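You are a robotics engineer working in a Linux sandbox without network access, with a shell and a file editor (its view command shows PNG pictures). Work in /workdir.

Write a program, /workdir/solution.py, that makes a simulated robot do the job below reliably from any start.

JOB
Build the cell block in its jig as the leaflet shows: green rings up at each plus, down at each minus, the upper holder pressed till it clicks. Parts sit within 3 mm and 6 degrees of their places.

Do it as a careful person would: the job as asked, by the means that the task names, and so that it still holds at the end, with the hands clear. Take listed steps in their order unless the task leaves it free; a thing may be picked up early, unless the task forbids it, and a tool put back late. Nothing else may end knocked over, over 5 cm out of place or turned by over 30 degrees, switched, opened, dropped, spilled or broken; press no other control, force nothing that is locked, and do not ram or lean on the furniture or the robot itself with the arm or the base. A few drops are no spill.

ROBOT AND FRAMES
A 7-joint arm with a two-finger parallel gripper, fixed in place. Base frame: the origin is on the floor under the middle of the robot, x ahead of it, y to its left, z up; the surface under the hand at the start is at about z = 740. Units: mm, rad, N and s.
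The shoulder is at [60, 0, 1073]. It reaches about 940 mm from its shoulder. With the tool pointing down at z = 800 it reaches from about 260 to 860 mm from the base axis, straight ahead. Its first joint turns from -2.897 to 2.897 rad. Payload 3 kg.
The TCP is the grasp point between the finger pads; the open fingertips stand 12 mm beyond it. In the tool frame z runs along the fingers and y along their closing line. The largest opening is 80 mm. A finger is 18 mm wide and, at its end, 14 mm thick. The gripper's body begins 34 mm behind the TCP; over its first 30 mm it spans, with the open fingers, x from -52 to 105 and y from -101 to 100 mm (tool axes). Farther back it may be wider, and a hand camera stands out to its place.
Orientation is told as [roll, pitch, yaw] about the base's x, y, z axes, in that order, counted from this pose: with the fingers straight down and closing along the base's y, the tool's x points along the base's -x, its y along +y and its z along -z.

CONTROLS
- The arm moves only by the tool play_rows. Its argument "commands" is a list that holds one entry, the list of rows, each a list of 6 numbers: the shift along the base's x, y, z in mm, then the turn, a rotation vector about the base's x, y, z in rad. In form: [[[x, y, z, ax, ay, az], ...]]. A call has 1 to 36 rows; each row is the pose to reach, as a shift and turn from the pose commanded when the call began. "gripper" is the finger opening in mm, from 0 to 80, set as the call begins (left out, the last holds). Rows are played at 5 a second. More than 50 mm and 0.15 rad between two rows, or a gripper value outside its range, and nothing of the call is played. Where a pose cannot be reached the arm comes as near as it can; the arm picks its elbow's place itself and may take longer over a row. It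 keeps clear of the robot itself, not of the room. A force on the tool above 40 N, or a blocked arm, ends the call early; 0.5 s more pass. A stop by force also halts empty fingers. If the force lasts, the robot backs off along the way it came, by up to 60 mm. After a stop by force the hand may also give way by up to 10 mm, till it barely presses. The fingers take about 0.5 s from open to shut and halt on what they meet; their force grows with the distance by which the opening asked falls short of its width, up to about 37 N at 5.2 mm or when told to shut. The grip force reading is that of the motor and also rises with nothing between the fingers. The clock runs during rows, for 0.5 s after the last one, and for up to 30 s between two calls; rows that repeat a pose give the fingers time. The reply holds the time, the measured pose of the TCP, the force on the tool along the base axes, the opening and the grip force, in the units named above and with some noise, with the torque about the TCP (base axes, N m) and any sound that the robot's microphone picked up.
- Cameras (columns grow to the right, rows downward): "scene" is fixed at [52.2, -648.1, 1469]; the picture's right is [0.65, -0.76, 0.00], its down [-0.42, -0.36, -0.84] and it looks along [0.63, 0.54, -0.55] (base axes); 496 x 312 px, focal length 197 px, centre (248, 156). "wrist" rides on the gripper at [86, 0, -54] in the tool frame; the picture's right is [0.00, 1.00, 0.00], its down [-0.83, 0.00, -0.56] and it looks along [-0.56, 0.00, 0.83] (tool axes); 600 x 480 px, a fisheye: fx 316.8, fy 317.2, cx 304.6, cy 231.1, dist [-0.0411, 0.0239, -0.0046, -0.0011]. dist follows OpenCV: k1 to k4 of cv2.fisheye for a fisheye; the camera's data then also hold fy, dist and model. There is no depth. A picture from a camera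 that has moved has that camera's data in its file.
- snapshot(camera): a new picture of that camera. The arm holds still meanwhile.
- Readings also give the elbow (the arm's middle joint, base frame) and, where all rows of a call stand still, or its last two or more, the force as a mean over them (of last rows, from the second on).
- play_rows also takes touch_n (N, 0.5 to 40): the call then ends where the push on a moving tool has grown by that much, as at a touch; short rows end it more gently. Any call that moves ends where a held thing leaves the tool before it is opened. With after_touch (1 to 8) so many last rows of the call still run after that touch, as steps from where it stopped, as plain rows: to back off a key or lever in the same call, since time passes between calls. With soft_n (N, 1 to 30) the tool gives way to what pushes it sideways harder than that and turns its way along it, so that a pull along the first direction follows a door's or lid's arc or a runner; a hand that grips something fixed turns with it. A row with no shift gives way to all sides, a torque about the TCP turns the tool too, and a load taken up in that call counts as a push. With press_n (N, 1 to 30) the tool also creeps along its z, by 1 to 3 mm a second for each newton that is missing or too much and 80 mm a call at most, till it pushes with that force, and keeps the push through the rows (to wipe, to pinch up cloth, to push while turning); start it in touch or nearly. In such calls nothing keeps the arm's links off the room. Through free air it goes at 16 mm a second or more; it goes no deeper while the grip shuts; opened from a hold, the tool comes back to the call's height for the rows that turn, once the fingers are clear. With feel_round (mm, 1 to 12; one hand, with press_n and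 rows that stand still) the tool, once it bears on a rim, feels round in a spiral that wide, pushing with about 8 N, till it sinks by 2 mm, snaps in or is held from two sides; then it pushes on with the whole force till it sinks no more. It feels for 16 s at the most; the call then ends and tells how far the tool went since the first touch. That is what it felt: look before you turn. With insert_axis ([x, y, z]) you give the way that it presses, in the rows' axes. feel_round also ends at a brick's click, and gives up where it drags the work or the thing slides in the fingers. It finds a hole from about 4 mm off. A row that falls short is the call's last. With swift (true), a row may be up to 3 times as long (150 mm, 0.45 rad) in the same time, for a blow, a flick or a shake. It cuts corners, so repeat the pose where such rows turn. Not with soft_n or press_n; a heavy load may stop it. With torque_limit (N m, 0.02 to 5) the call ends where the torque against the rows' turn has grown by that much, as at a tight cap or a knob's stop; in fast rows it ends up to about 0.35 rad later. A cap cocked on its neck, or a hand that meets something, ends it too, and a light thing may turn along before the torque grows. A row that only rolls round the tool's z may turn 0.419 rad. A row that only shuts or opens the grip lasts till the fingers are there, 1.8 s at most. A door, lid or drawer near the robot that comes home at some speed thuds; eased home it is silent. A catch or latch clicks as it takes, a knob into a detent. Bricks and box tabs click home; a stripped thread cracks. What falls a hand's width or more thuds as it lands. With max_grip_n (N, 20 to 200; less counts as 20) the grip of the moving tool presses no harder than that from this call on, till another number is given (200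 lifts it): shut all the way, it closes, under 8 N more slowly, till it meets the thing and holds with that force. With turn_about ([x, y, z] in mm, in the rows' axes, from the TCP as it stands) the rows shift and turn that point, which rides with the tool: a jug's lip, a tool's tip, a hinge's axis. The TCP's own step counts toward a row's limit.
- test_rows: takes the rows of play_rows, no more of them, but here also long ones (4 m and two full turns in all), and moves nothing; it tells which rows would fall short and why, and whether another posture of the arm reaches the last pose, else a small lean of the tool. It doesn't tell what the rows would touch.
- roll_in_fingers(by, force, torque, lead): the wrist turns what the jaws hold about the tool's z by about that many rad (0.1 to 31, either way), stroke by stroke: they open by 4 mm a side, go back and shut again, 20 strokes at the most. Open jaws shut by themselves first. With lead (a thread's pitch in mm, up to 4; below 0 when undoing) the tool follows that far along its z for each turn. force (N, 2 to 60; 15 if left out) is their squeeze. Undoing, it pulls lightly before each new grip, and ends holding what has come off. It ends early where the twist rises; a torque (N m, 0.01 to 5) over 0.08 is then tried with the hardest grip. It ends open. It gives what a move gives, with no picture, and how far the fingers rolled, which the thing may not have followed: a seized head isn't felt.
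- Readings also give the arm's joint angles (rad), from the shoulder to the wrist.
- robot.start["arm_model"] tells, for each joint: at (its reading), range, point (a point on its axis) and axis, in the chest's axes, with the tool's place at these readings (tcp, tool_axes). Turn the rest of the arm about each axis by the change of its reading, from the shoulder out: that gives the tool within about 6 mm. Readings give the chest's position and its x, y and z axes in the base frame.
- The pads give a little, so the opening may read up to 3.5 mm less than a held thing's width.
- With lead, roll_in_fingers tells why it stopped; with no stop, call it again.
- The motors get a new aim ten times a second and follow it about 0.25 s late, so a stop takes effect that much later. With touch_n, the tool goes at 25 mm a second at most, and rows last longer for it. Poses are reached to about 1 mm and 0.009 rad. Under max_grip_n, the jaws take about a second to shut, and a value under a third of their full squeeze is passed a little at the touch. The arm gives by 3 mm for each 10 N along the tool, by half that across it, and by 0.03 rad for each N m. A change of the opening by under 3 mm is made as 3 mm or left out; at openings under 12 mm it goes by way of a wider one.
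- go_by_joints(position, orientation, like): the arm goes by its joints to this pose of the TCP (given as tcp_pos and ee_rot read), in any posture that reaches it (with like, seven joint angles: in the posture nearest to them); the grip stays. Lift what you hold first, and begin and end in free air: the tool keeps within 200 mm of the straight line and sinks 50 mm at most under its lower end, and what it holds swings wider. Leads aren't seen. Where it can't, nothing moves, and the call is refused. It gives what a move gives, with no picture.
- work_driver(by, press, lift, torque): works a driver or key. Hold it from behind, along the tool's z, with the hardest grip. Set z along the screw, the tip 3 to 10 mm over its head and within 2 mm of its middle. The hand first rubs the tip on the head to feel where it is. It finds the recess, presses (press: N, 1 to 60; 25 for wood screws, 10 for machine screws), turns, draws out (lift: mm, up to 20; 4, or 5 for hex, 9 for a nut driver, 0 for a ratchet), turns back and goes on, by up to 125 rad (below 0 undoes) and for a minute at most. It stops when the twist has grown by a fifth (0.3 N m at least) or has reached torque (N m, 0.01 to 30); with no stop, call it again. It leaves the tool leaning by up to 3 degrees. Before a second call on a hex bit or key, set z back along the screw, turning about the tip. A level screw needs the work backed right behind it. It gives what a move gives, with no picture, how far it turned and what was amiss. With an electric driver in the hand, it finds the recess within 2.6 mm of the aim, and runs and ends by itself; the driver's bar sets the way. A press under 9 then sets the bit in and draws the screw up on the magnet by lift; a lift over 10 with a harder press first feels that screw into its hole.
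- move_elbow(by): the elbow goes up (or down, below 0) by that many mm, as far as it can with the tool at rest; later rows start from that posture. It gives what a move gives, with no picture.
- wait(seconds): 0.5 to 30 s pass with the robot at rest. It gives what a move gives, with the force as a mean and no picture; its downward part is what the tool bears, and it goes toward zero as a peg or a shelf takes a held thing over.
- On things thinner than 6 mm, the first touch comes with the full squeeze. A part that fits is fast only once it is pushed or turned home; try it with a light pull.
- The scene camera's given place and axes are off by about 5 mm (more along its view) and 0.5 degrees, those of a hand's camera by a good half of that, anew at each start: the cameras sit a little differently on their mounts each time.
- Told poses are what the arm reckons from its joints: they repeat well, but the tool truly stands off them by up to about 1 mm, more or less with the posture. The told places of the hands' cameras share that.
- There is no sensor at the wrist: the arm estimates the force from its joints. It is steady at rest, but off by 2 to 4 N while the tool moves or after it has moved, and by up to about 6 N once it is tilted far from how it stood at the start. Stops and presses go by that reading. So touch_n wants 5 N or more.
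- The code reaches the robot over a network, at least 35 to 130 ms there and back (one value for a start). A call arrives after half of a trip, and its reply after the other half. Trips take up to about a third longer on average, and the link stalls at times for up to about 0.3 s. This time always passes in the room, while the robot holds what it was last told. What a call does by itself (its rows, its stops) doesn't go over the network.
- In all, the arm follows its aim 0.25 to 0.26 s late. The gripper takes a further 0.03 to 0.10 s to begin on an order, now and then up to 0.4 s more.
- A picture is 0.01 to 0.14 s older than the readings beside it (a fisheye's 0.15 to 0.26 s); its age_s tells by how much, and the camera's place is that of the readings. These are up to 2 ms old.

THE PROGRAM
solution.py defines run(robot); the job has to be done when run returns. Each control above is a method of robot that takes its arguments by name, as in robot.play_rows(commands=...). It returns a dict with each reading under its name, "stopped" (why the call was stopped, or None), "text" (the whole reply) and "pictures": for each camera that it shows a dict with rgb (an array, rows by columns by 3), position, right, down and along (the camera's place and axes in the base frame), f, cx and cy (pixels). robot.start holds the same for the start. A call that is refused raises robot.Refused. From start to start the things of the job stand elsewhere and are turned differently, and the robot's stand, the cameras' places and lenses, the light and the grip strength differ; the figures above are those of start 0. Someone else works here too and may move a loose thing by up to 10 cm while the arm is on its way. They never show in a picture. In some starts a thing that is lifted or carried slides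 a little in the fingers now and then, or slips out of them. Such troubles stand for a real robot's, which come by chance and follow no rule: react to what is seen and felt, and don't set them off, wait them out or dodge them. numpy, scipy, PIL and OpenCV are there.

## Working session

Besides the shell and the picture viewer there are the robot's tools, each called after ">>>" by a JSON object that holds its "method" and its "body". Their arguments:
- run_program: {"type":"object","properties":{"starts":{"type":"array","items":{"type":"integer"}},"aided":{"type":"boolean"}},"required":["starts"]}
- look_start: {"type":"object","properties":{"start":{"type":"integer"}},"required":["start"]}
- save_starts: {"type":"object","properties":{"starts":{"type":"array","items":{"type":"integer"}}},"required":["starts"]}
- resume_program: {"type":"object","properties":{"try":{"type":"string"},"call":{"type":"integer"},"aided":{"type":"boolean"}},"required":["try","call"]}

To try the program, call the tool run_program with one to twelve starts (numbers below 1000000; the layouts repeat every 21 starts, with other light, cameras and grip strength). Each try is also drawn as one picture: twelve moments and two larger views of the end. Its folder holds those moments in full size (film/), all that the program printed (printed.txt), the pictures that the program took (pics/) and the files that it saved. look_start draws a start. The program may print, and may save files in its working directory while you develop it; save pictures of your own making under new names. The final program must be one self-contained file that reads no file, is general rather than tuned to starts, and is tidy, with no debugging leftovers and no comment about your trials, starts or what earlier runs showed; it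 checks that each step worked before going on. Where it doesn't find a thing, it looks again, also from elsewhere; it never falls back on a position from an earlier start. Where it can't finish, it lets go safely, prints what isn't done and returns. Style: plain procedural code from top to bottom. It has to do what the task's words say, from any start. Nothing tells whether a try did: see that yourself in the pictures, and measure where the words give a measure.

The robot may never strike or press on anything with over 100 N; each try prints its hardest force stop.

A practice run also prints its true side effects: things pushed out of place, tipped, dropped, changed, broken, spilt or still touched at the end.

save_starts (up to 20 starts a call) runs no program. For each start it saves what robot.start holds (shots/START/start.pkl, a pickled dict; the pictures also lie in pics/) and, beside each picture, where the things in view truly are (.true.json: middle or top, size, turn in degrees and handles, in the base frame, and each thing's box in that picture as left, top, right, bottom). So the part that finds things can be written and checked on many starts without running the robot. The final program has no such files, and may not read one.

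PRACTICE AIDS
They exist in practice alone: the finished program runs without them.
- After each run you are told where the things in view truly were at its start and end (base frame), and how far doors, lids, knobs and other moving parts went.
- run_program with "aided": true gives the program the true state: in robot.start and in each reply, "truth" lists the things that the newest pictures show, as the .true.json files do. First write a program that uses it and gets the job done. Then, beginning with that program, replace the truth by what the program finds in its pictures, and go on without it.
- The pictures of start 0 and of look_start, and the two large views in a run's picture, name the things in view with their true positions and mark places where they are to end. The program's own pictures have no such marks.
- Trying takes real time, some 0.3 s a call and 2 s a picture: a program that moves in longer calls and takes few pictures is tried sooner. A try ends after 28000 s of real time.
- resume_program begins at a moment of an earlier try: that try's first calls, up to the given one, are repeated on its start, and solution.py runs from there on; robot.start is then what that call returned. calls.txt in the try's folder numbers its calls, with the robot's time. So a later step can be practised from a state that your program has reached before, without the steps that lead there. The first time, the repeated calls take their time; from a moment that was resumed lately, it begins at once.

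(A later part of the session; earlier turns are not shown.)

```bash
cd /workdir; cat src/a_head.py src/c_models.py src/e_arm.py
```

```text
"""Build a 2 x 6 cell block in its jig, guided by the hand camera.

Lengths are in mm. A pose is a 4 x 4 matrix in the base frame.
"""
from itertools import product

import cv2
import numpy as np
from scipy.ndimage import gaussian_filter1d, maximum_filter, uniform_filter1d
from scipy.spatial import cKDTree
from scipy.spatial.transform import Rotation

TABLE = 740.0
SHOULDER = np.array([60.0, 0.0, 1073.0])
FINGERS_DOWN = np.diag([-1.0, 1.0, -1.0])

# What the program knows: the robot, its last reading, the pose last commanded,
# the correction of the camera's mount, and the things on the bench.
S = {}


class Trouble(Exception):
    """A step did not work."""


# ---------------------------------------------------------------- poses

def pose(position=(0, 0, 0), rotation=np.eye(3)):
    T = np.eye(4)
    T[:3, :3], T[:3, 3] = rotation, position
    return T


def turn(axis, degrees):
    return Rotation.from_euler(axis, degrees, degrees=True).as_matrix()


def flat(x, y, z, yaw=0.0):
    return pose((x, y, z), turn('z', yaw))


def nudge(step):
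    """The pose of a shift (mm) and a rotation vector (degrees)."""
    return pose(step[:3], Rotation.from_rotvec(np.radians(step[3:])).as_matrix())


def as_step(T):
    return np.r_[T[:3, 3], np.degrees(Rotation.from_matrix(T[:3, :3]).as_rotvec())]


def inv(T):
    return np.linalg.inv(T)


def move(T, points):
    return np.asarray(points, float) @ T[:3, :3].T + T[:3, 3]


def raised(T, height):
    return pose((0, 0, height)) @ T


def backed(T, distance):
    """The tool pose T, drawn back along its fingers."""
    return T @ pose((0, 0, -distance))


def turned(T, rotation, point):
    """T, turned about a point."""
    return pose(point, rotation) @ pose(-point) @ T


def levelled(T, height):
    return flat(T[0, 3], T[1, 3], height, yaw_of(T))


def yaw_of(T):
    return np.degrees(np.arctan2(T[1, 0], T[0, 0]))


def wrap(degrees, period=360):
    return (degrees + period / 2) % period - period / 2


def bearing(point):
    return np.degrees(np.arctan2(point[1] - SHOULDER[1], point[0] - SHOULDER[0]))


def radius(point):
    return np.hypot(point[0] - SHOULDER[0], point[1] - SHOULDER[1])


def polar(distance, azimuth, z):
    a = np.radians(azimuth)
    return np.array([SHOULDER[0] + distance * np.cos(a), SHOULDER[1] + distance * np.sin(a), z])


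def unit(v):
    return v / (np.linalg.norm(v, axis=-1, keepdims=True) + 1e-12)


# ---------------------------------------------------------------- shapes of the things

def prism(colour, corners, z0, z1):
    """A convex upright solid: its bounding planes, and points along its edges."""
    a = np.array(corners, float)
    b = np.roll(a, -1, 0)
    sides = np.c_[unit(b - a)[:, ::-1] * (1, -1), np.zeros(len(a))]
    up = np.array([0, 0, 1.0])
    edges = []
    for i, side in enumerate(sides):
        for p, q, other in (((*a[i], z1), (*b[i], z1), up), ((*a[i], z0), (*b[i], z0), -up),
                            ((*a[i], z0), (*a[i], z1), sides[i - 1])):
            p, q = np.array(p), np.array(q)
            count = max(1, int(np.linalg.norm(q - p) / 4))
            edges += [(p + (q - p) * (k + 0.5) / count, unit(q - p), side, other) for k in range(count)]
    return {'colour': colour, 'outline': a, 'z': (z0, z1), 'edges': np.array(edges),
            'normals': np.vstack([sides, up, -up]), 'offsets': np.r_[(sides[:, :2] * a).sum(1), z1, -z0]}


def box(colour, x0, x1, y0, y1, z0, z1):
    (x0, x1), (y0, y1) = sorted((x0, x1)), sorted((y0, y1))
    return prism(colour, [(x0, y0), (x1, y0), (x1, y1), (x0, y1)], z0, z1)


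def rod(colour, x, y, r, z0, z1):
    a = np.arange(24) * np.pi / 12
    return prism(colour, np.c_[np.cos(a), np.sin(a)] * r * 1.005 + (x, y), z0, z1)


BOTH = (-1, 1)
COLUMNS = (np.arange(6) - 2.5) * 24.5
SOCKETS = [(u, v) for v in (17.5, -17.5) for u in COLUMNS]
POCKETS = (-49.0, 0.0, 49.0)
MARKS_AT = -52.0
PARTS = {'lower holder': 1, 'cell': 12, 'board': 1, 'upper holder': 1, 'plate': 3}
SLEEVE = PURPLE | BLUE | RED

# The block's frame has x along its rows and y away from the jig's strip of marks.
# A cell's z points to its plus end.
SHAPES = {
    'jig': [box(GREY, -115, 115, -61.5, 54.9, -8, 0)]
    + [box(ORANGE, s * 40.4, s * 72.5, t * 31.1, t * 40.4, 0, 7.3) for s in BOTH for t in BOTH]
    + [box(ORANGE, s * 84.3, s * 95.4, -14, 14, 0, 8) for s in BOTH],
    'lower holder': [box(BLACK, -73.7, 73.7, -29.9, 29.9, 0, 1.8)]
    + [rod(BLACK, u, v, 11.8, 1.8, 15.3) for u, v in SOCKETS]
    + [box(BLACK, s * 77.5, s * 82.4, -6.9, 6.9, 0, 72.2) for s in BOTH]
    + [box(BLACK, s * 73.7, s * 77.5, -6.9, 6.9, 0, 60.2) for s in BOTH],
    'upper holder': [box(BLUE, -73.5, 73.5, -29.6, 29.6, 9.4, 11.7), box(BLUE, -86.2, 86.2, -7, 7, 9.4, 11.7)]
    + [box(BLUE, -73.5, 73.5, s * 28.7, s * 29.6, 11.7, 14.5) for s in BOTH]
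    + [box(BLUE, s * 72.6, s * 73.5, -28.7, 28.7, 11.7, 14.5) for s in BOTH]
    + [box(BLUE, s * 84, s * 86.2, -7, 7, 1, 9.4) for s in BOTH]
    + [rod(BLUE, u, v, 12.1, 0, 9.4) for u, v in SOCKETS],
    'cell': [rod(SLEEVE, 0, 0, 10.25, -35, 25.3), rod(GREY, 0, 0, 10.3, 25.3, 32),
             rod(SLEEVE, 0, 0, 10.3, 32, 34.8), rod(GREY, 0, 0, 8.3, -35.2, -35),
             rod(RING | PCB, 0, 0, 9.9, 34.8, 34.9), rod(GREY, 0, 0, 5.1, 34.9, 35)],
    'board': [box(PCB | RING, -76.9, 76.9, -0.8, 0.8, 0, 65.8)]
    + [box(GREY, s * 33, s * 60, s * -3.5, s * -0.8, 18.2, 28.1) for s in BOTH]
    + [box(BLACK, s * -60, s * -44, s * -2.3, s * -0.8, 16.2, 32) for s in BOTH]
    + [box(BLACK, s * (x - 4.5), s * (x + 4.5), s * -2.3, s * -0.8, 18, 28)
       for s in BOTH for x in (-27.4, -14.4, -1.5, 11.5)],
    'stand': [box(ORANGE, -49.7, 49.7, -30, 30, 0, 6), box(ORANGE, -45.3, 45.3, -11.7, 11.7, 6, 18.5)],
    'plate': [box(GREY, -22.5, 22.5, -27, 27, 0, 0.4), box(GREY, -7, 7, -0.3, 0.3, 0.4, 20)],
    'caddy': [box(YELLOW, -66, 66, -43, 43, 0, 6)]
    + [rod(YELLOW, x, y, 14, 6, 24) for x in (-46, 0, 46) for y in (-23, 23)],
    'leaflet': [box(GREY, -215, 215, 0, 40, 0, 300)],
}


# Each part as a mere line or sheet: its colour, the height of its middle, and its half sizes.
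BODIES = {'lower holder': (BLACK, 8, (74, 30, 0)), 'cell': (PURPLE, -4.8, (0, 0, 33)),
          'board': (PCB | RING, 33, (77, 0, 33)), 'upper holder': (BLUE, 9, (74, 30, 0)),
          'plate': (GREY, 0, (22, 27, 0))}


def thing(kind, T):
    return {'kind': kind, 'pose': T}


# ---------------------------------------------------------------- the arm

# The least heights of the hand, and of what it holds, on their way across the bench.
CRUISE, CLEAR = 920.0, 850.0


def tool_pose(position, yaw, lean=(0, 0)):
    """Fingers down, turned by yaw, then leant by a level rotation vector (degrees)."""
    return pose(position, nudge([0, 0, 0, *lean, 0])[:3, :3] @ turn('z', yaw) @ FINGERS_DOWN)


def angles_of(T):
    """The yaw and lean of a tool pose; the yaw is counted the way the wrist can turn."""
    axis = np.cross((0, 0, -1), T[:3, 2])
    lean = unit(axis)[:2] * np.degrees(np.arctan2(np.linalg.norm(axis), -T[2, 2]))
    yaw = yaw_of(nudge([0, 0, 0, *-lean, 0])[:3, :3] @ T[:3, :3] @ FINGERS_DOWN)
    middle = bearing(T[:3, 3]) + 45
    return np.r_[middle + wrap(yaw - middle), lean]


def reach_left(T):
    """How far the arm is from its limits, roughly in mm: stretched, folded, or with its wrist about to flip over."""
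    z = T[:3, 2]
    flange = T[:3, 3] - 207 * z - SHOULDER
    wrist = flange - 88 * unit(flange - (flange @ z) * z)
    length, out = np.linalg.norm(wrist), unit(wrist * (1, 1, 0))
    forearm = np.arcsin(wrist[2] / length) - np.arccos(min(1, (length ** 2 + 47600) / (786 * length))) - 0.21
    bend = np.sin(forearm) * (z @ out) - np.cos(forearm) * z[2] + abs(out[0] * z[1] - out[1] * z[0]) / 2
    least_bend = np.interp(length, (610, 680), (0.25, 0.08))
    return min(719 - length, np.linalg.norm(flange[:2]) - 220, max(300 * (bend - least_bend), 1000 * (-z[2] - 0.96)))


def note(reply):
    """Keep a reading. The upper holder's catch is heard to snap as it takes, and to pop as it lets go."""
    S['reading'] = reply
    for sound in str(reply.get('heard')).replace(',', ' ').split():
        S['latched'] = sound in ('snap', 'click') or S['latched'] and sound != 'pop'
    S['tool'] = pose(reply['tcp_pos'], Rotation.from_euler('xyz', reply['ee_rot']).as_matrix() @ FINGERS_DOWN)


def leg(a, b, pace):
    """Poses along a straight way from a to b, with a soft start and end; pace is in mm per row."""
    qa, qb = np.r_[a[:3, 3], angles_of(a)], np.r_[b[:3, 3], angles_of(b)]
    change = qb - qa
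    count = int(max(np.linalg.norm(change[:3]) / pace, (abs(change[3]) + np.linalg.norm(change[4:])) / 6) + 1)
    t = np.arange(1, count + 1) / count
    t = t - 0.35 * np.sin(2 * np.pi * t) / (2 * np.pi)
    return [tool_pose(q[:3], q[3], q[4:]) for q in qa + t[:, None] * change]


def follow(path, **options):
    """Play these tool poses; returns why the arm stopped early, if it did."""
    while path:
        rows = []
        for T in path[:36]:
            rotation = Rotation.from_matrix(T[:3, :3] @ S['aim'][:3, :3].T).as_rotvec()
            if np.linalg.norm(rotation) > 2.8:
                break
            rows.append([float(x) for x in np.r_[T[:3, 3] - S['aim'][:3, 3], rotation]])
        note(S['robot'].play_rows(commands=[rows], **options))
        S['aim'], path = path[len(rows) - 1], path[len(rows):]
        stopped = S['reading']['stopped'] or ('out of reach' if 'out of reach' in S['reading']['text'] else None)
        if stopped:
            S['aim'] = S['tool']
            if 'left the tool' in stopped and S['held'] is not None:
                item, S['held'] = S['held'], None
                raise Trouble(f"the {item['kind']} slipped out of the fingers")
            return stopped
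    return None


def through(*targets, pace=34):
    """The path by way of these poses, with a rest at its end."""
    path = [S['aim']]
    for T in targets:
        path += leg(path[-1], T, pace)
    return path[1:] + [path[-1]] * 2


def must(stopped):
    if stopped:
        raise Trouble(f'the arm stopped: {stopped}')


def glide(*targets, pace=34, **options):
    """Go through free air by way of these poses."""
    must(follow(through(*targets, pace=pace), **options))


def aloft(T):
    """The pose above T, drawn in from the back of the bench, where the hand can turn and cruise."""
    p = T[:3, 3]
    return pose(polar(min(radius(p), 680), bearing(p), max(p[2], CRUISE)), T[:3, :3])


def above(T):
    return raised(T, max(0, CRUISE - T[2, 3]))


def route(T):
    """The path up, across and down to T. It runs higher if a held thing would dip as the hand turns."""
    here, item = S['aim'], S['held']
    if np.linalg.norm(as_step(inv(here) @ T)[3:]) < 25 and min(here[2, 3], T[2, 3]) >= CRUISE:
        return through(T)
    ends = [aloft(here), aloft(T)]
    if item is not None:
        lowest = min(move(U @ item['grip'], cloud(item['kind']))[:, 2].min() for U in leg(*ends, 34))
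        ends = [raised(U, max(0, CLEAR - lowest)) for U in ends]
    return through(above(here), *ends, above(T), T)


def unwind():
    """Take up the arm's plainest posture, high over the front of the bench."""
    azimuth = bearing(S['aim'][:3, 3])
    follow(route(tool_pose(polar(460, azimuth, 1020), azimuth)))
    for distance, height, aside in product((460, 540), (1020, 1120), (0, -5, 5)):
        T = tool_pose(polar(distance, azimuth + aside, height), azimuth + aside)
        yaw = float(np.radians(azimuth + aside))
        try:
            note(S['robot'].go_by_joints(position=T[:3, 3].tolist(), orientation=[0, 0, yaw],
                                         like=[yaw, -0.3, 0, 2.55, 0, 0.9, 0]))
        except S['robot'].Refused:
            continue
        S['aim'] = S['tool'] if S['reading']['stopped'] else T
        debug('straight', S['reading']['joint angles'], (S['tool'] - T)[:3, 3])
        return


def straighten_arm():
    """Over many moves the elbow wanders round to the side, or the wrist flips over; bring them back in line."""
    joints = S['reading']['joint angles']
    if abs(joints[2]) > 0.5 or abs(joints[4]) > 2:
        unwind()


def travel(T, **options):
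    """Go to T; if a joint comes to its end on the way, start over from the plainest posture."""
    stopped = follow(route(T), **options)
    if stopped == 'out of reach':
        unwind()
        stopped = follow(route(T), **options)
    must(stopped)


def settle(T, slack=0.25):
    """Correct the arm's small errors until the measured pose is T."""
    for _ in range(4):
        error = as_step(inv(S['tool']) @ T)
        if np.linalg.norm(error[:2]) < slack and abs(error[2]) < 2 * slack and abs(error[3:]).max() < slack:
            break
        glide(S['aim'] @ nudge(0.7 * error))
    S['aim'] = T


def fingers(opening, **options):
    """Set the fingers, and return the opening at which they come to rest."""
    follow([S['aim']] * 4, gripper=float(opening), **options)
    return S['reading']['opening']


def look():
    return make_view(S['robot'].snapshot(camera='wrist')['pictures']['wrist'], S['reading']['opening'])


def look_from(T, **options):
    travel(T, **options)
    return look()


def facing(target, yaw, distance, slant=0.0, lean=(0, 0)):
    """The tool pose whose camera is `distance` from the target, which it sees `slant` off the fingers' line."""
    T = tool_pose((0, 0, 0), yaw, lean)
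    sight = np.array([-np.sin(np.radians(slant)), 0, np.cos(np.radians(slant))])
    return pose(target - T[:3, :3] @ (S['mount'][:3, 3] + distance * sight), T[:3, :3])


def within_reach(T):
    """T, shifted toward the robot or away from it as little as the arm needs."""
    p = T[:3, 3]
    shifted = [pose(polar(radius(p) + s, bearing(p), p[2]), T[:3, :3]) for s in sorted(range(-300, 301, 10), key=abs)]
    return max(shifted, key=lambda U: min(reach_left(U), 8))


def look_round(point):
    """Close views of a point from three sides."""
    return [look_from(within_reach(above(facing(point, bearing(point) + yaw, 220, 20))), gripper=80.0)
            for yaw in (-40, 20, 80)]
```

```bash
cd /workdir; cat src/i_job.py; sed -n 550,575p runs/080_start158/calls.txt | cut -c1-400; ls runs/080_start158
```

```text
# ---------------------------------------------------------------- the job

def leaflet_steps(signs):
    """What is built in, in order: a name, the kind of part, what it goes on, its poses there, and a cell's sign."""
    steps = [('lower holder', 'lower holder', 'jig', [flat(0, 0, 1.8, yaw) for yaw in (0, 180)], 1)]
    for sign, mark in ((1, 'plus'), (-1, 'minus')):
        steps += [(f'{mark} cell in the {row} row, column {column + 1}', 'cell', 'lower holder',
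                   [flat(COLUMNS[column], v, 36.9, yaw) @ pose(rotation=turn('x', 90 - 90 * sign))
                    for yaw in range(0, 360, 15)], sign)
                  for row, v in (('far', 17.5), ('near', -17.5)) for column in range(6) if signs[column] == sign]
    steps += [('board', 'board', 'lower holder', [flat(0, 0, 2, yaw) for yaw in (0, 180)], 1),
              ('upper holder', 'upper holder', 'lower holder', [flat(0, 0, 62.6, yaw) for yaw in (0, 180)], 1)]
    return steps + [(f'nickel plate {k + 1}', 'plate', 'upper holder', [flat(u, 0, 11.7, yaw) for yaw in (0, 180)], 1)
                    for k, u in enumerate(POCKETS)]


def inspect_board(board):
    """Look at one face of the board from two sides, and measure its upper edge and its stand."""
    middle = move(board['pose'], (0, 0, 25))
    yaw = bearing(middle) + wrap(yaw_of(board['pose']) + 90 - bearing(middle), 180)
    views = [look_from(within_reach(facing(middle, yaw + side, 230, 35))) for side in (-30, 30)]
    locate(board, views)
    height = TABLE + 7.5 * (board['pose'][2, 3] > TABLE + 4)
    if in_its_stand(board):
        fits = [refit(thing('stand', board['pose'] @ pose((u, 0, -7.5))), views, reaches=(12, 6, 3, 2))
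                for u in (0, -15, 15, -30, 30)]
        S['stand']['pose'], _ = max(fits, key=lambda result: result[1])
    T, _ = fit(board, views, [2, 2, 0.3, 1.5, 0, 1], nearby(board), (5, 3, 2))
    debug('inspect', as_step(inv(board['pose']) @ T), as_step(inv(T) @ S['stand']['pose']))
    board['pose'] = levelled(T @ pose((0, 0, 60)), height)


def choose_part(kind, seats, sign):
    """A loose part for these seats and the grasp for it. The farthest part that will do goes first."""
    parts = sorted(known(kind, placed=False), key=lambda item: -radius(item['pose'][:3, 3]))
    if not parts:
        raise Trouble(f'no {kind} was found')
    for item in parts:
        if end_up(item) == sign:
            if kind == 'board':
                inspect_board(item)
            hold = choose_grasp(item, seats, grasps(item))
            if hold is not None:
                return item, hold
    # A cell that stands the other way up is turned over only if it is not needed as it is.
    spare = [item for item in parts if end_up(item) != -sign or kind == 'plate'
             or kind == 'cell' and sum(end_up(other) == -sign for other in known(kind)) > PARTS[kind] / 2]
    if not spare:
        raise Trouble(f'no {kind} for this place was found')
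    item = min(spare, key=lambda item: (-sign * end_up(item), radius(item['pose'][:3, 3])))
    if kind != 'board':
        bring_nearer(item, sign)
        return None, None
    hold = choose_grasp(item, on_the_mat(item, 1) if end_up(item) else across_the_block(), grasps(item, roughly=True))
    propped = abs(item['pose'][2, 1]) < 0.975
    if not end_up(item) and (hold is None or propped and choose_drag(item)[0] is not None):
        drag_into_the_open(item)
    return item, hold


def press_home(holder, along=0.0):
    """Press on the upper holder with the shut fingers, steering it to the middle of the block, till it clicks.

    If it does not, its pose is left as it was seen, so that it can be taken off again.
    """
    glide(raised(S['aim'], 25))
    seen, share = refit(thing(holder['kind'], raised(holder['pose'], 4)), [look()], 2.0, 3.0)
    off = (seen - known('lower holder')[0]['pose'])[:3, 3]
    debug('resting', np.r_[off[:2], seen[2, 3] - holder['pose'][2, 3]], round(share, 2))
    if share < 0.4:
        raise Trouble('the upper holder does not sit on the cells')
    if seen[2, 3] > holder['pose'][2, 3] + 8.5:
        holder['pose'] = seen
        return
    T = tool_pose(move(levelled(seen, holder['pose'][2, 3]), (along, 0, 23.7)), angles_of(S['aim'])[0])
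    middle = pose(-off * (1, 1, 0)) @ T
    fingers(0)
    glide(raised(T, 10), pace=8, touch_n=12)
    settle(raised(T, 10), 0.4)
    rest, goal = S['reading']['contact_force'][2], None
    for height in range(3, -14, -2):
        stopped = follow([raised(T, height)] * 3)
        push, tip = S['reading']['contact_force'][2] - rest, S['tool'][:3, 3]
        debug('press', height, (S['tool'] - middle)[:3, 3], S['reading']['contact_force'])
        if stopped or S['latched'] or push > 30:
            break
        if goal is None:
            # The holder follows the fingers, and these drift away from the robot as the arm presses.
            goal = tip - off - 0.8 * unit(tip - SHOULDER)
        if push > 3:
            T = pose((goal - tip) * (0.7, 0.7, 0)) @ T
    for pace in (2, 5):
        if not S['latched']:
            glide(raised(T, 10))
            push_down(raised(T, -20), 38, pace)
            debug('hard press', (S['tool'] - middle)[:3, 3], S['reading']['contact_force'])
    glide(raised(middle, 15), pace=8)
    if not S['latched']:
        holder['pose'] = seen


def sits(item, views, attempt=0):
    """Whether the views show a thing where it belongs. If so, it counts as built in.

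    A plate that seems a little high may ride on a rib, so at first it does not pass and is set in anew.
    """
    T, share = refit(item, [over_the_block(item, view) for view in views], rise=2.0)
    off = T[:3, 3] - item['pose'][:3, 3]
    debug('placed', off, as_step(inv(item['pose']) @ T)[3:], round(share, 2))
    highest = 2 if item['kind'] == 'plate' and attempt < 2 else 4
    if share > 0.4 and np.linalg.norm(off[:2]) < 3 and abs(off[2]) < highest:
        item['placed'] = True
        if item['kind'].endswith('holder'):
            yaw = yaw_of(S['jig']['pose'])
            item['pose'] = flat(*T[:2, 3], item['pose'][2, 3], yaw + wrap(yaw_of(T) - yaw, 180))
    return 'placed' in item


def inspect_block(holder):
    """Look straight down on the block, and measure where it stands."""
    middle = np.r_[holder['pose'][:2, 3], TABLE + 82]
    yaw = bearing(middle) + 30 + wrap(yaw_of(holder['pose']) - bearing(middle) - 30, 180)
    view = look_from(facing(middle, yaw, 170, 25), gripper=80.0)
    measure_base(holder, view)
    S['jig']['pose'], _ = refit(S['jig'], [view], 1.0, 0.3, (5, 3, 2), may_turn=False)
    return view


def confirm(item, base):
    """Check by sight, if need be from several sides, that a thing sits where it was put."""
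    glide(raised(S['aim'], 25))
    views, middle, seat = [look()], item['pose'][:3, 3], inv(base['pose']) @ item['pose']
    if sits(item, views):
        return
    views += [inspect_block(base)] + look_round(middle)
    item['pose'] = base['pose'] @ seat
    if not sits(item, views):
        raise Trouble(f"the {item['kind']} does not sit in its place")


def build_in(kind, base_kind, seats, sign):
    base = known(base_kind, placed=True)[0]
    straighten_arm()
    if kind in ('upper holder', 'plate'):
        inspect_block(base)
    for _ in range(2):
        item, hold = choose_part(kind, [base['pose'] @ seat for seat in seats], sign)
        if hold is not None:
            break
    else:
        raise Trouble(f'the {kind} cannot be gripped')
    debug('PART', kind, item['pose'][:3, 3], angles_of(tool_on(item, hold)), inv(hold['grip'])[:3, 3])
    for _ in range(3):
        pick(item, hold)
        lift()
        if kind == 'board' and not end_up(item):
            take_by_its_faces(item)
        if kind == 'board' and not hold['drop']:
            regrip_board(item)
        if kind == 'upper holder':
            S['latched'] = False
        insert(item, base, seats)
        let_go()
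        if kind == 'upper holder' and not S['latched']:
            press_home(item)
        if kind != 'upper holder' or S['latched']:
            return confirm(item, base)
        print('The upper holder has not clicked; it is taken off and set on again.')
    raise Trouble('the upper holder does not click')


def check_catch():
    """If the upper holder has let go since it was pressed home, press it again, between the tabs of two plates."""
    holder = known('upper holder')[0]
    for along in (-24.5, 24.5):
        if not S['latched']:
            inspect_block(holder)
            press_home(holder, along)
    if not S['latched']:
        raise Trouble('the upper holder has come loose')


def clear_hand():
    """After a step went wrong: put down what is still held, and raise the hand."""
    item = S['held']
    if item is not None and S['reading']['opening'] > max(0.2, item['hold']['width'] - 4):
        try:
            glide(above(S['aim']), pace=12)
            item['pose'] = S['aim'] @ item['grip']
            land(item, on_the_mat(item, end_up(item)))
        except Trouble:
            if S['held'] is not None:
                push_down(raised(S['aim'], TABLE - S['aim'][2, 3]), 8, 5)
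    S['held'] = None
    fingers(min(80, max(S['reading']['opening'] + 8, 14)))
    follow(leg(S['aim'], above(S['aim']), 12))
    follow(leg(S['aim'], tool_pose(polar(560, bearing(S['aim'][:3, 3]), 980), angles_of(S['aim'])[0]), 25))


def prepare(robot):
    """Find the jig, calibrate on it and survey the bench; returns the steps to do."""
    S.update(robot=robot, held=None, latched=False, tried=[], surveys=-1)
    note(robot.start)
    S['aim'] = S['tool']
    learn_camera(robot.start['pictures']['wrist'], S['tool'])
    jig = S['jig'] = find_jig(make_view(robot.start['pictures']['wrist'], robot.start['opening']))
    straighten_arm()
    steps = leaflet_steps(read_marks(jig, calibrate(jig)))
    jig['placed'], S['things'] = True, [jig]
    take_stock()
    return steps


def look_in_seat(kind, base_kind, seats, attempt):
    """Look for a missing part in its seat, and tell whether it is there. Elsewhere on the block it counts as loose."""
    item = thing(kind, known(base_kind, placed=True)[0]['pose'] @ seats[0])
    middle, block = item['pose'][:3, 3], S['jig']['pose'][:3, 3]
    S['things'] = [other for other in S['things']
                   if 'placed' in other or other['kind'] != kind or np.linalg.norm(other['pose'][:3, 3] - middle) > 10]
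    if not missing(kind):
        return False
    views = look_round(middle)
    if kind != 'upper holder' and sits(item, views, attempt):
        S['things'].append(item)
        return True
    if kind == 'cell':
        add_cells_in_the_block(views)
    on_top = [(move(S['jig']['pose'], (u, 0, 85)), block[2] + 72) for u in (0, -60, 60)]
    for point, floor in [(middle + (0, 0, 8), move(item['pose'], cloud(kind))[:, 2].min())] + on_top:
        if missing(kind):
            add_stray(kind, views, point, floor)
    return False


def do_step(name, kind, base_kind, seats, sign):
    """Do one step; after a mishap, take stock anew and try again."""
    for attempt in range(12):
        try:
            if attempt:
                clear_hand()
                take_stock()
                if look_in_seat(kind, base_kind, seats, attempt):
                    return
                for part in known('cell', placed=False) + known('plate', placed=False):
                    if within(S['jig'], part['pose'][:3, 3], (90, 40)):
                        move_aside(part, on_the_mat(part, end_up(part)))
                debug(checkpoint('stock'))
            debug('STEP', name)
            return build_in(kind, base_kind, seats, sign)
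        except (Trouble, S['robot'].Refused) as trouble:
            print(f'{name}: {trouble}')
    raise Trouble(f'gave up on the {name}')


def run(robot):
    steps = [('whole block',)]
    try:
        steps = prepare(robot)
        while steps:
            debug(checkpoint(steps=steps))
            do_step(*steps[0])
            steps.pop(0)
        check_catch()
        print('The cell block is built.')
    except Exception as trouble:
        print(f'Stopped: {trouble}. Not done:', '; '.join(step[0] for step in steps) or 'click of the upper holder')
    try:
        clear_hand()
    except (Trouble, robot.Refused) as trouble:
        print(f'The hand could not be cleared: {trouble}')
550 1146.1 s play_rows
551 1147.7 s play_rows
552 1149.5 s play_rows
553 1155.8 s play_rows
554 1155.9 s snapshot
555 1157.6 s play_rows
556 1159.3 s play_rows
557 1160.5 s play_rows
558 1161.7 s play_rows
559 1163.0 s play_rows
560 1164.2 s play_rows
561 1165.9 s play_rows
562 1167.7 s play_rows
563 1167.8 s snapshot
564 1169.5 s play_rows
565 1171.2 s play_rows
566 1172.4 s play_rows
567 1173.6 s play_rows
568 1174.9 s play_rows
569 1176.1 s play_rows
570 1177.5 s play_rows
571 1179.3 s play_rows
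572 1179.4 s snapshot
573 1181.1 s play_rows
574 1182.8 s play_rows
575 1184.0 s play_rows
calls.txt
film
film.png
full.txt
log.pkl
pics
printed.txt
solution.py
state_101.pkl
state_1028.pkl
state_1152.pkl
state_1180.pkl
state_122.pkl
state_143.pkl
state_164.pkl
state_200.pkl
state_247.pkl
state_289.pkl
state_30.pkl
state_308.pkl
state_333.pkl
state_358.pkl
state_383.pkl
state_400.pkl
state_439.pkl
state_484.pkl
state_510.pkl
state_541.pkl
state_55.pkl
state_662.pkl
state_694.pkl
state_81.pkl
state_813.pkl
state_933.pkl
state_969.pkl
```

```bash
cd /workdir; cat dev/main.py dev/mk.py dev/final.py; cat dev/offs.py; tail -40 runs/080_start158/printed.txt
```

```text
_run, _prepare = run, prepare
def prepare(robot):
    if RESUME:
        restore(robot); S.setdefault('latched',any(t['kind']=='upper holder' and 'placed' in t for t in S['things'])); S.setdefault('tried',[]); return S['steps']
    return _prepare(Proxy(robot))
def run(robot):
    import sys, io
    out=sys.stdout; log=open('full.txt','w')
    class Tee:
        def write(s,t):
            log.write(t); log.flush()
        def flush(s): pass
    sys.stdout=Tee()
    try: _run(robot); debug('END', S['reading']['t'])
    finally:
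        sys.stdout=out; dump()
        lines=open('full.txt').read().split('\n')
        print('\n'.join(l[:150] for l in lines if l and not l.startswith(('[','chest','stopped in')))[-500:])
import sys,glob,base64,zlib
"""mk.py main.py [run call]"""
s=''.join(open(f).read() for f in sorted(glob.glob('/workdir/src/*.py')))+open('/workdir/dev/hook.py').read()
if len(sys.argv)>2:
    d=open(glob.glob(f'/workdir/runs/{sys.argv[2]}/state_{sys.argv[3]}.pkl')[0],'rb').read()
    s+=f'RESUME=({sys.argv[3]},{base64.b64encode(d)!r})\n'
    s+=f'OLD={int(sys.argv[2][:3])<=23}\n'
open('/workdir/solution.py','w').write(s+open(sys.argv[1]).read())
"""final.py [out]: the build without debug lines"""
import glob,re,ast,sys,builtins
s='\n\n'.join(open(f).read().strip('\n')+'\n' for f in sorted(glob.glob('/workdir/src/*.py')))
s=''.join(l for l in s.splitlines(True) if not l.lstrip().startswith('debug('))
s=re.sub(r'\n{4,}','\n\n\n',s)
tree=ast.parse(s)
loads={n.id for n in ast.walk(tree) if isinstance(n,ast.Name) and isinstance(n.ctx,ast.Load)}
top=set()
for n in tree.body:
    if isinstance(n,(ast.FunctionDef,ast.ClassDef)): top.add(n.name)
    elif isinstance(n,(ast.Import,ast.ImportFrom)): top|={a.asname or a.name for a in n.names}
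    elif isinstance(n,ast.Assign): top|={m.id for t in n.targets for m in ast.walk(t) if isinstance(m,ast.Name)}
print('unused top:',top-loads-{'run'})
for f in tree.body:
    if isinstance(f,ast.FunctionDef):
        st={n.id for n in ast.walk(f) if isinstance(n,ast.Name) and isinstance(n.ctx,ast.Store)}|{a.arg for n in ast.walk(f) if isinstance(n,ast.arguments) for a in n.args+([n.vararg] if n.vararg else [])+([n.kwarg] if n.kwarg else [])}|{n.name for n in ast.walk(f) if isinstance(n,(ast.FunctionDef,ast.ExceptHandler)) and n is not f and n.name}
        ld={n.id for n in ast.walk(f) if isinstance(n,ast.Name) and isinstance(n.ctx,ast.Load)}
        if st-ld-{'_'}: print('unused in',f.name,st-ld-{'_'})
        if ld-st-top-set(dir(builtins)): print('UNDEFINED in',f.name,ld-st-top-set(dir(builtins)))
        if st&top: print('shadow in',f.name,st&top)
for i,l in enumerate(s.split('\n'),1):
    if len(l)>120: print('long',i,len(l))
print(len(s.split('\n')),'lines', 'debug' in s, 'desc(' in s)
open(sys.argv[1] if len(sys.argv)>1 else '/workdir/solution.py','w').write(s)
import sys
exec(open('/workdir/dev/fin.py').read())
debug=lambda *a:None
def inspections(run):
    J=S['jig']['pose']; out=[]
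    for n in nums(run)[20:]:
        p=json.load(open(f'runs/{run}/pics/{n:03d}_wrist.json'))
        c=move(inv(J),p['position']); mid=np.r_[J[:2,3],TABLE+82]
        if abs(np.linalg.norm(np.array(p['position'])-mid)-170)<5 and abs(abs(c[0])-72)<8 and abs(c[1])<8: out.append(n)
    return out
def measure(run):
    S.pop('gain',None); steps=setup(run); J0=S['jig']['pose']; N=inspections(run); line=[]
    place(steps,14); base=list(S['things'])
    lower=known('lower holder')[0]
    last=None
    for n in N:
        v=view(run,n)
        pts=move(J0,[(u,w,76) for u in np.linspace(-70,70,30) for w in np.linspace(-28,28,12)])
        if colour_share([v],pts,BLUE)<0.12 and colour_share([v],pts,RING)>0.05: first=n
        else: last=n
    v=view(run,first)
    J,_=refit(S['jig'],[v],1.0,0.3,(5,3,2),may_turn=False)
    T,s=refit(lower,[v],1.0,0.5,(6,4,3,2),known('cell'))
    line.append('cells %s'%(inv(J)@T)[:2,3].round(1))
    up=thing('upper holder',lower['pose']@flat(0,0,62.6)); S['things'].append(up)
    v=view(run,last)
    plates=[thing('plate',up['pose']@flat(u,0,11.7)) for u in POCKETS]
    up['pose'],s=refit(up,[v],1.5,0.5,(6,4,3,2))
    J,_=refit(S['jig'],[v],1.0,0.3,(5,3,2),may_turn=False)
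    U=inv(J)@up['pose']
    line.append('upper %s yaw %.1f tilt %s'%(U[:2,3].round(1),yaw_of(U),np.degrees(U[:2,2]).round(1)))
    line.append('jig %s'%(inv(J0)@J)[:2,3].round(1))
    ve=view(run,nums(run)[-1],12)
    for u in POCKETS:
        p=thing('plate',levelled(up['pose'],up['pose'][2,3])@flat(u,0,11.7))
        T,s=refit(p,[v],1.5,0.5,(4,3,2))
        line.append('%s(%.1f)'%(((inv(J)@T)[:2,3]-(u,0)).round(1),s))
    print(run,' | '.join(line),flush=True)
for b in sys.argv[1:]:
    for run in sorted(os.path.basename(d) for d in glob.glob(f'runs/{b}_start*')):
        try: measure(run)
        except Exception as e: print(run,'ERR',repr(e)[:80])
plus cell in the near row, column 5: the cell slipped out of the fingers
plus cell in the near row, column 5: the cell is not where it was
board: the board slipped out of the fingers
nickel plate 1: the plate would not go in
nickel plate 1: the plate slipped out of the fingers
nickel plate 1: the plate would not go in
nickel plate 1: the plate would not go in
nickel plate 1: the plate slipped out of the fingers
nickel plate 2: the plate would not go in
The cell block is built.
```

```bash
cd /workdir; cat src/b_pics.py src/d_fit.py; cat dev/fin.py dev/pick.py
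```

```text
# ---------------------------------------------------------------- pictures

# Colour classes, one bit each, so that they can be joined with |.
MAT, PURPLE, BLUE, ORANGE, YELLOW, RED, BLACK, GREY, RING, PCB, HIDDEN = (1 << i for i in range(11))
MAT_RGB = np.array([74.0, 140.0, 109.0])


def balance(rgb):
    """Scale the colours so that the bench mat looks the same in any light."""
    r, g, b = rgb[::4, ::4].reshape(-1, 3).T + 1.0
    mat = (g > 50) & (abs(r / g - 0.53) < 0.16) & (abs(b / g - 0.78) < 0.16)
    if mat.sum() > 400:
        S['gain'] = MAT_RGB / np.median(np.c_[r, g, b][mat], axis=0)
    return (rgb * S.get('gain', 1.0)).astype(np.float32)


def classify(rgb):
    h, s, v = cv2.split(cv2.cvtColor(cv2.GaussianBlur(rgb, (0, 0), 0.6), cv2.COLOR_RGB2HSV))
    rules = [((v < 85) & (s * v < 18), BLACK),
             (s < 0.2, GREY),
             ((h > 243) & (h < 320), PURPLE),
             ((h > 195) & (h <= 243), BLUE),
             ((h >= 320) | (h < 10), RED),
             (h < 36, ORANGE),
             (h < 75, YELLOW),
             ((s > 0.42) & (h < 145) & (v > 140), RING),
             ((s > 0.6) & (h < 152) | (h < 149) & (v > 160), PCB)]
    return np.select(*zip(*rules), MAT).astype(np.uint16)


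def camera_pose(picture):
    u, _, v = np.linalg.svd(np.array([picture[k] for k in ('right', 'down', 'along')], float).T)
    return pose(picture['position'], u @ v)


def project(points):
    """Pixels of points given in the fisheye camera's frame."""
    focal, middle, k = S['lens']
    r = np.hypot(points[..., 0], points[..., 1]) + 1e-9
    a = np.minimum(np.arctan2(r, points[..., 2]), 1.5)
    return middle + focal * points[..., :2] * (a * np.polyval(k, a * a) / r)[..., None]


def rays(pixels):
    """Directions, in the camera's frame, in which these pixels look."""
    focal, middle, k = S['lens']
    xy = (pixels - middle) / focal
    a = d = np.linalg.norm(xy, axis=-1, keepdims=True) + 1e-9
    for _ in range(6):
        a = d / np.polyval(k, a * a)
    return np.concatenate([xy * np.sin(a) / d, np.cos(a)], -1)


def learn_camera(picture, tool):
    """Note the lens, the camera's place on the tool, and where each pixel looks."""
    S['lens'] = (np.array([picture['f'], picture['fy']]), np.array([picture['cx'], picture['cy']]),
                 np.r_[picture['dist'][::-1], 1.0])
    S['mount'], S['mount error'] = inv(tool) @ camera_pose(picture), np.zeros(6)
    rows, columns = picture['rgb'].shape[:2]
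    S['rays'] = rays(np.dstack(np.meshgrid(np.arange(columns), np.arange(rows))).astype(float))


def make_view(picture, opening):
    """A picture with its colour classes; the hand and the dark corners count as hidden."""
    rgb = balance(picture['rgb'].astype(np.float32))
    label = classify(rgb)
    eye, d = S['mount'][:3, 3], S['rays'] @ S['mount'][:3, :3].T
    back = np.maximum(-d[..., 0], 1e-6)
    on_fingers = ((eye[2] + (eye[0] - 11) * d[..., 2] / back < 15)
                  & ((eye[0] + 9) * abs(d[..., 1]) / back > opening / 2 - 3))
    label[on_fingers | (back > 2.6 * d[..., 2]) | (S['rays'][..., 2] < 0.5)] = HIDDEN
    label[[0, -1]] = label[:, [0, -1]] = HIDDEN
    return {'rgb': rgb, 'label': label, 'tool': camera_pose(picture) @ inv(S['mount'])}


def camera_of(view):
    return view['tool'] @ nudge(S['mount error']) @ S['mount']


def labels_at(view, pixels):
    rows, columns = view['label'].shape
    return view['label'][np.clip(np.rint(pixels[..., 1]).astype(int), 0, rows - 1),
                         np.clip(np.rint(pixels[..., 0]).astype(int), 0, columns - 1)]



def colour_share(views, points, colours):
    """The share of these points, as far as the views show them, that has one of the colours."""
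    label = np.concatenate([labels_at(view, project(move(inv(camera_of(view)), points))) for view in views])
    return ((label & colours) > 0).sum() / max(1, (label != HIDDEN).sum())

# ---------------------------------------------------------------- measuring poses

def first_hits(things, eye, directions):
    """Distance and colour of the first solid on each ray."""
    distance, colour = np.full(len(directions), np.inf), np.zeros(len(directions), int)
    for item in things:
        back = inv(item['pose'])
        o, d = move(back, eye), directions @ back[:3, :3].T
        for part in SHAPES[item['kind']]:
            along = d @ part['normals'].T + 1e-12
            t = (part['offsets'] - part['normals'] @ o) / along
            enter = np.where(along < 0, t, 0).max(1)
            hit = (enter < np.where(along > 0, t, np.inf).min(1)) & (enter < distance)
            distance[hit], colour[hit] = enter[hit], part['colour']
    return distance, colour


def outline(view, item, scene):
    """Points of a thing where its colour should meet another in this view, with the edge's normal."""
    parts = SHAPES[item['kind']]
    edges = np.vstack([part['edges'] for part in parts])
    colour = np.concatenate([np.full(len(part['edges']), part['colour']) for part in parts])
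    camera = camera_of(view)
    seen = inv(camera) @ item['pose']
    sight = inv(seen)[:3, 3] - edges[:, 0]
    keep = (sight * edges[:, 2]).sum(1) * (sight * edges[:, 3]).sum(1) < 0
    keep &= labels_at(view, project(move(seen, edges[:, 0]))) != HIDDEN
    if item['kind'] == 'jig':
        keep &= edges[:, 0, 2] > -1
    edges, colour, sight = edges[keep], colour[keep], sight[keep]
    points = edges[:, 0]
    pixels = project(move(seen, points))
    outward = np.cross(edges[:, 1], sight)
    outward *= np.sign((outward * (edges[:, 2] + edges[:, 3])).sum(1))[:, None]
    normals = unit(project(move(seen, points + 0.1 * edges[:, 1])) - pixels)[:, ::-1] * (1, -1)
    normals *= np.sign((normals * (project(move(seen, points + 0.1 * unit(outward))) - pixels)).sum(1))[:, None]
    probes = np.vstack([pixels + k * normals for k in (-1.5, 0.3, 2.5)])
    distance, met = first_hits(scene, camera[:3, 3], rays(probes) @ camera[:3, :3].T)
    distance, same = distance.reshape(3, -1), met.reshape(3, -1) == colour
    keep = same[0] & ~same[1:].any(0) & (distance[1] > np.linalg.norm(sight, axis=1) - 3)
    return points[keep], pixels[keep], normals[keep], colour[keep]


def find_edges(view, pixels, normals, colour, reach):
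    """How far out along each normal the colour really ends (pixels), and whether it does.

    Mere shading of the thing's own colour counts little.
    """
    s = np.arange(-reach - 3, reach + 3.01, 0.25)
    line = (pixels[:, None] + s[:, None] * normals[:, None]).astype(np.float32)
    beside = (normals[:, None, ::-1] * (1, -1)).astype(np.float32)
    rgb = sum(cv2.remap(view['rgb'], line + k * beside, None, cv2.INTER_CUBIC) for k in (-1, 0, 1)) / 3
    label = labels_at(view, line)
    inside = ((label & colour[:, None]) > 0).astype(float)
    own = unit((rgb * inside[..., None]).sum(1))[:, None] * np.where(colour == BLACK, 0, 0.85)[:, None, None]
    change = gaussian_filter1d(rgb, 2.5, axis=1, order=1) * 4
    slope = np.linalg.norm(change - unit(own) * (change * own).sum(2, keepdims=True), axis=2)
    inside = uniform_filter1d(inside, 7, axis=1)
    gate = np.clip(inside[:, 4:-20] - inside[:, 20:-4], 0, 1)
    peak = (slope[:, 12:-12] >= slope[:, 11:-13]) & (slope[:, 12:-12] >= slope[:, 13:-11])
    merit = peak * gate * np.sqrt(slope[:, 12:-12]) * np.exp(-0.5 * (s[12:-12] / reach) ** 2)
    i, k = np.arange(len(pixels)), merit.argmax(1)
    a, b, c = (slope[i, k + 12 + j] for j in (-1, 0, 1))
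    found = (merit[i, k] > 0) & (gate[i, k] > 0.4) & (b > 3) & (label[i, k + 24] != HIDDEN)
    return s[k + 12] + 0.125 * (a - c) / np.minimum(a - 2 * b + c, -1e-6), found


def fit(item, views, spread, others=(), reaches=(8, 5, 3, 2), pivot=np.eye(4), mount_spread=np.zeros(6), joined=()):
    """Fit a thing's outline to the views; returns its pose and the share of the outline that matches.

    The spreads say how far the pose (in the frame `pivot` of the thing) and the camera's mount may be off.
    The `joined` things move with it, and their outlines count too.
    """
    start, spreads = item['pose'] @ pivot, np.r_[spread, mount_spread]
    free, x, mount, share = np.flatnonzero(spreads), np.zeros(12), S['mount error'], 0.0
    group = [item, *joined]
    others = [other for other in others if not any(other is member for member in group)]
    offsets = [inv(item['pose']) @ member['pose'] for member in group]

    def placed(x):
        S['mount error'] = mount + x[6:]
        return start @ nudge(x[:6]) @ inv(pivot)

    for reach in reaches:
        matches, expected = [], 0
        moved = [thing(member['kind'], placed(x) @ offset) for member, offset in zip(group, offsets)]
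        for view, (member, offset) in product(views, zip(moved, offsets)):
            points, pixels, normals, colour = outline(view, member, moved + others)
            expected += len(points)
            if len(points):
                out, ok = find_edges(view, pixels, normals, colour, reach)
                matches.append((view, move(offset, points[ok]), (pixels + out[:, None] * normals)[ok], normals[ok]))
        count = sum(len(match[1]) for match in matches)
        if count < 8:
            return item['pose'], 0.0

        def errors(x):
            T = placed(x)
            return np.concatenate([((project(move(inv(camera_of(view)) @ T, points)) - pixels) * normals).sum(1)
                                   for view, points, pixels, normals in matches])

        for _ in range(5):
            e = errors(x)
            J = np.array([(errors(x + 0.01 * np.eye(12)[k]) - e) / 0.01 for k in free]).T
            w = min(1, 30 * len(views) / count) / 0.3 ** 2 / (1 + (e / (0.25 * reach)) ** 2)
            prior = 1 / spreads[free] ** 2
            x[free] -= np.linalg.solve(J.T @ (w[:, None] * J) + np.diag(prior), J.T @ (w * e) + prior * x[free])
        share = (abs(errors(x)) < 1.2).sum() / expected
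    return placed(x), share


# ---------------------------------------------------------------- searching

GRID = 2.0


def plan_view(views, middle, half, z):
    """The level z as the views agree on it: a function from colours to a map of their share."""
    x, y = np.meshgrid(*(m + np.arange(-half, half + 1, GRID) for m in middle[:2]))
    points = np.dstack([x, y, np.full_like(x, z)])
    shares = {}
    for view in views:
        camera = camera_of(view)
        down = (camera[2, 3] - z) / np.linalg.norm(points - camera[:3, 3], axis=2)
        near = down > 0.45
        label = labels_at(view, project(move(inv(camera), points[near])))
        for colour in np.unique(label[label != HIDDEN]):
            shares.setdefault(colour, np.zeros(x.shape, np.float32))[near] += (label == colour) * down[near] ** 3
    total = sum(shares.values()) + np.full(x.shape, 0.01, np.float32)
    return points, lambda colours: sum(share for colour, share in shares.items() if colour & colours) / total


def stencil(shapes, yaw, size):
    """A mask of these outlines, turned by yaw, with weights that add up to one."""
    mask = np.zeros((4 * size, 4 * size), np.uint8)
    for shape, value in shapes:
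        corners = shape['outline'] @ turn('z', yaw)[:2, :2].T * 4 / GRID + 2 * size - 0.5
        cv2.fillConvexPoly(mask, np.rint(corners).astype(np.int32), value)
    mask = cv2.resize(mask.astype(np.float32), (size, size), interpolation=cv2.INTER_AREA)
    return mask / mask.sum()


def patch(colours, weight, shapes, holes=()):
    return colours, weight, [(shape, 1) for shape in shapes] + [(hole, 0) for hole in holes]


def slab(x, y):
    return box(0, -x, x, -y, y, 0, 1)


def disc(r, x=0.0, y=0.0):
    return rod(0, x, y, r, 0, 1)


def blot(colours, x, y):
    """A rectangle of a colour, with something else around it."""
    return [patch(colours, 1, [slab(x - 2, y - 2)]), patch(colours, -1, [slab(x + 10, y + 10)], [slab(x + 3, y + 3)])]


# How things look from above: the level to look at, the turns to try, and patches of colour.
PATTERNS = {
    'jig': (TABLE + 10, range(0, 360, 4),
            [patch(ORANGE, 0.5, SHAPES['jig'][1:]),
             patch(GREY | RED, 0.5, [box(0, -111, 111, -59, 52, 0, 1)], [slab(96, 41)]),
             patch(GREY | RED, -0.5, [box(0, -124, 124, -71, 64, 0, 1)], [box(0, -116, 116, -63, 56, 0, 1)]),
             patch(RED, 1, [box(0, -70, 70, MARKS_AT - 6, MARKS_AT + 6, 0, 1)])]),
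    'lower holder': (TABLE + 8, range(0, 180, 4), blot(BLACK, 76, 30)),
    'upper holder': (TABLE + 10, range(0, 180, 4), blot(BLUE, 76, 30)),
    'stand': (TABLE + 10, range(0, 180, 5), blot(ORANGE, 47, 22)),
    'plate': (TABLE, range(0, 180, 6), blot(GREY, 22.5, 27)),
    'caddy': (TABLE + 6, range(0, 180, 5), blot(YELLOW, 66, 43)),
    'leaflet': (TABLE, range(0, 360, 3),
                [patch(GREY, 1, [box(0, -205, 205, 4, 40, 0, 1)]),
                 patch(GREY, -1, [box(0, -205, 205, -16, -4, 0, 1)]),
                 patch(GREY, -0.5, [box(0, s * 222, s * 250, 0, 20, 0, 1) for s in BOTH])]),
    'plus end': (TABLE + 73, [0], [patch(RING, 1, [disc(9.5)], [disc(5.5)]), patch(GREY, 0.3, [disc(3.5)]),
                                   patch(RING, -1, [disc(17)], [disc(13)])]),
    'minus end': (TABLE + 73, [0], [patch(GREY, 0.8, [disc(7)]), patch(PURPLE, 0.5, [disc(11)], [disc(8.5)]),
                                    patch(GREY, -1, [disc(14)], [disc(11)])]),
    'lying board': (TABLE + 4, range(0, 180, 4), blot(PCB | RING, 77, 33)),
    'lying holder': (TABLE + 28, range(0, 180, 4), blot(BLACK, 76, 20)),
    'stray cell': (TABLE + 17, [0], [patch(PURPLE, 1, [disc(14)]), patch(PURPLE, 0, [disc(35)])]),
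    'stray board': (TABLE + 33, range(0, 180, 10), [patch(PCB | RING, 2, [slab(65, 10)])]),
    'stray plate': (TABLE + 16, range(0, 180, 15),
                    [patch(GREY, 1, [slab(16, 23)]), patch(GREY, -1.8, [slab(31, 38)], [slab(24, 31)])]),
    'stray lower holder': (TABLE + 25, range(0, 180, 15), [patch(BLACK, 1, [slab(65, 15)])]),
    'stray upper holder': (TABLE + 25, range(0, 180, 15), [patch(BLUE, 1, [slab(65, 15)])]),
}


def search(views, name, middle, half, least):
    """Places within `half` of `middle` that match a pattern, best first: (score, x, y, yaw)."""
    z, yaws, patches = PATTERNS[name]
    extent = max(np.linalg.norm(shape['outline'], axis=1).max() for _, _, shapes in patches for shape, _ in shapes)
    size = 2 * int(extent / GRID) + 3
    points, share = plan_view(views, middle, half + extent, z)
    maps = [np.asarray(share(colours), np.float32) for colours, _, _ in patches]
    best, best_yaw = np.full(points.shape[:2], -1.0), np.zeros(points.shape[:2])
    for yaw in yaws:
        score = sum(weight * cv2.filter2D(image, -1, stencil(shapes, yaw, size))
                    for image, (_, weight, shapes) in zip(maps, patches))
        best_yaw[score > best], best = yaw, np.maximum(best, score)
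    peaks = (best > least) & (best == maximum_filter(best, size // 2))
    peaks &= (abs(points[..., :2] - middle[:2]) <= half).all(2)
    return sorted(zip(best[peaks], points[peaks, 0], points[peaks, 1], best_yaw[peaks]), reverse=True)

exec(open('/workdir/dev/ld.py').read())
import zlib
def pic(run,n):
    f=f'runs/{run}/pics/{n:03d}_wrist.png'; p=json.load(open(f[:-4]+'.json')); p['rgb']=cv2.imread(f)[...,::-1].copy(); return p
def nums(run): return sorted(int(os.path.basename(f).split('_')[0]) for f in glob.glob(f'runs/{run}/pics/*_wrist.png'))
def view(run,n,opening=80): return make_view(pic(run,n),opening)
def setup(run):
    """calibrate from a run's own pictures; returns the steps"""
    p=pic(run,0); cam=camera_pose(p)
    D=pickle.load(open(glob.glob('runs/062_start105/log.pkl')[0],'rb'))
    tool=cam@inv(D['mount']); learn_camera(p,tool); S['tool']=S['aim']=tool
    S.update(held=None,latched=False,tried=[],surveys=0)
    N=nums(run); it=iter(N[1:])
    globals()['look_from']=lambda T,**k: view(run,next(it))
    jig=S['jig']=find_jig(view(run,0)); steps=leaflet_steps(read_marks(jig,calibrate(jig))); jig['placed']=True; S['things']=[jig]
    return steps
def place(steps,count):
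    for name,kind,base,seats,sign in steps[:count]:
        S['things'].append(dict(thing(kind,known(base,placed=True)[0]['pose']@seats[0]),placed=True))
    S['steps']=steps[count:]
def stock(run,first):
    it=iter([n for n in nums(run) if n>=first]); globals()['look_from']=lambda T,**k: view(run,next(it)); globals()['straighten_arm']=lambda:None
    take_stock()
    for t in S['things']:
        if 'placed' not in t: print(t['kind'],desc(t['pose']))
def save(run,call):
    open(f'runs/{run}/state_{call}.pkl','wb').write(zlib.compress(pickle.dumps({k:v for k,v in S.items() if k not in('robot','rays','clouds','survey')}|{'survey':[dict(v,rgb=None) for v in S['survey']]})))
def callmap(run):
    C=[l.split() for l in open(f'runs/{run}/calls.txt')]
    return dict(zip(nums(run)[1:],[int(c[0]) for c in C if c[-1]=='snapshot']))
def restore(run,call):
    S.update(pickle.loads(zlib.decompress(open(f'runs/{run}/state_{call}.pkl','rb').read())))
    S['rays']=rays(np.dstack(np.meshgrid(np.arange(600),np.arange(480))).astype(float))
import sys,glob,json,cv2,numpy as np,os
run=sys.argv[1]; ims=[]
for n in sys.argv[3:]:
    f=f'/workdir/runs/{run}/pics/{int(n):03d}_wrist.png'
    im=cv2.resize(cv2.imread(f)[:,60:540],None,fx=float(sys.argv[2]),fy=float(sys.argv[2]),interpolation=cv2.INTER_AREA); p=json.load(open(f[:-4]+'.json'))['position']
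    cv2.putText(im,f'{n} {p[0]:.0f},{p[1]:.0f},{p[2]:.0f}',(3,13),0,.45,(0,255,255),1); ims.append(im)
cols=int(1300/ims[0].shape[1])
while len(ims)%cols: ims.append(ims[0]*0)
cv2.imwrite('/workdir/dev/a.png',np.vstack([np.hstack(ims[i:i+cols]) for i in range(0,len(ims),cols)]))
```

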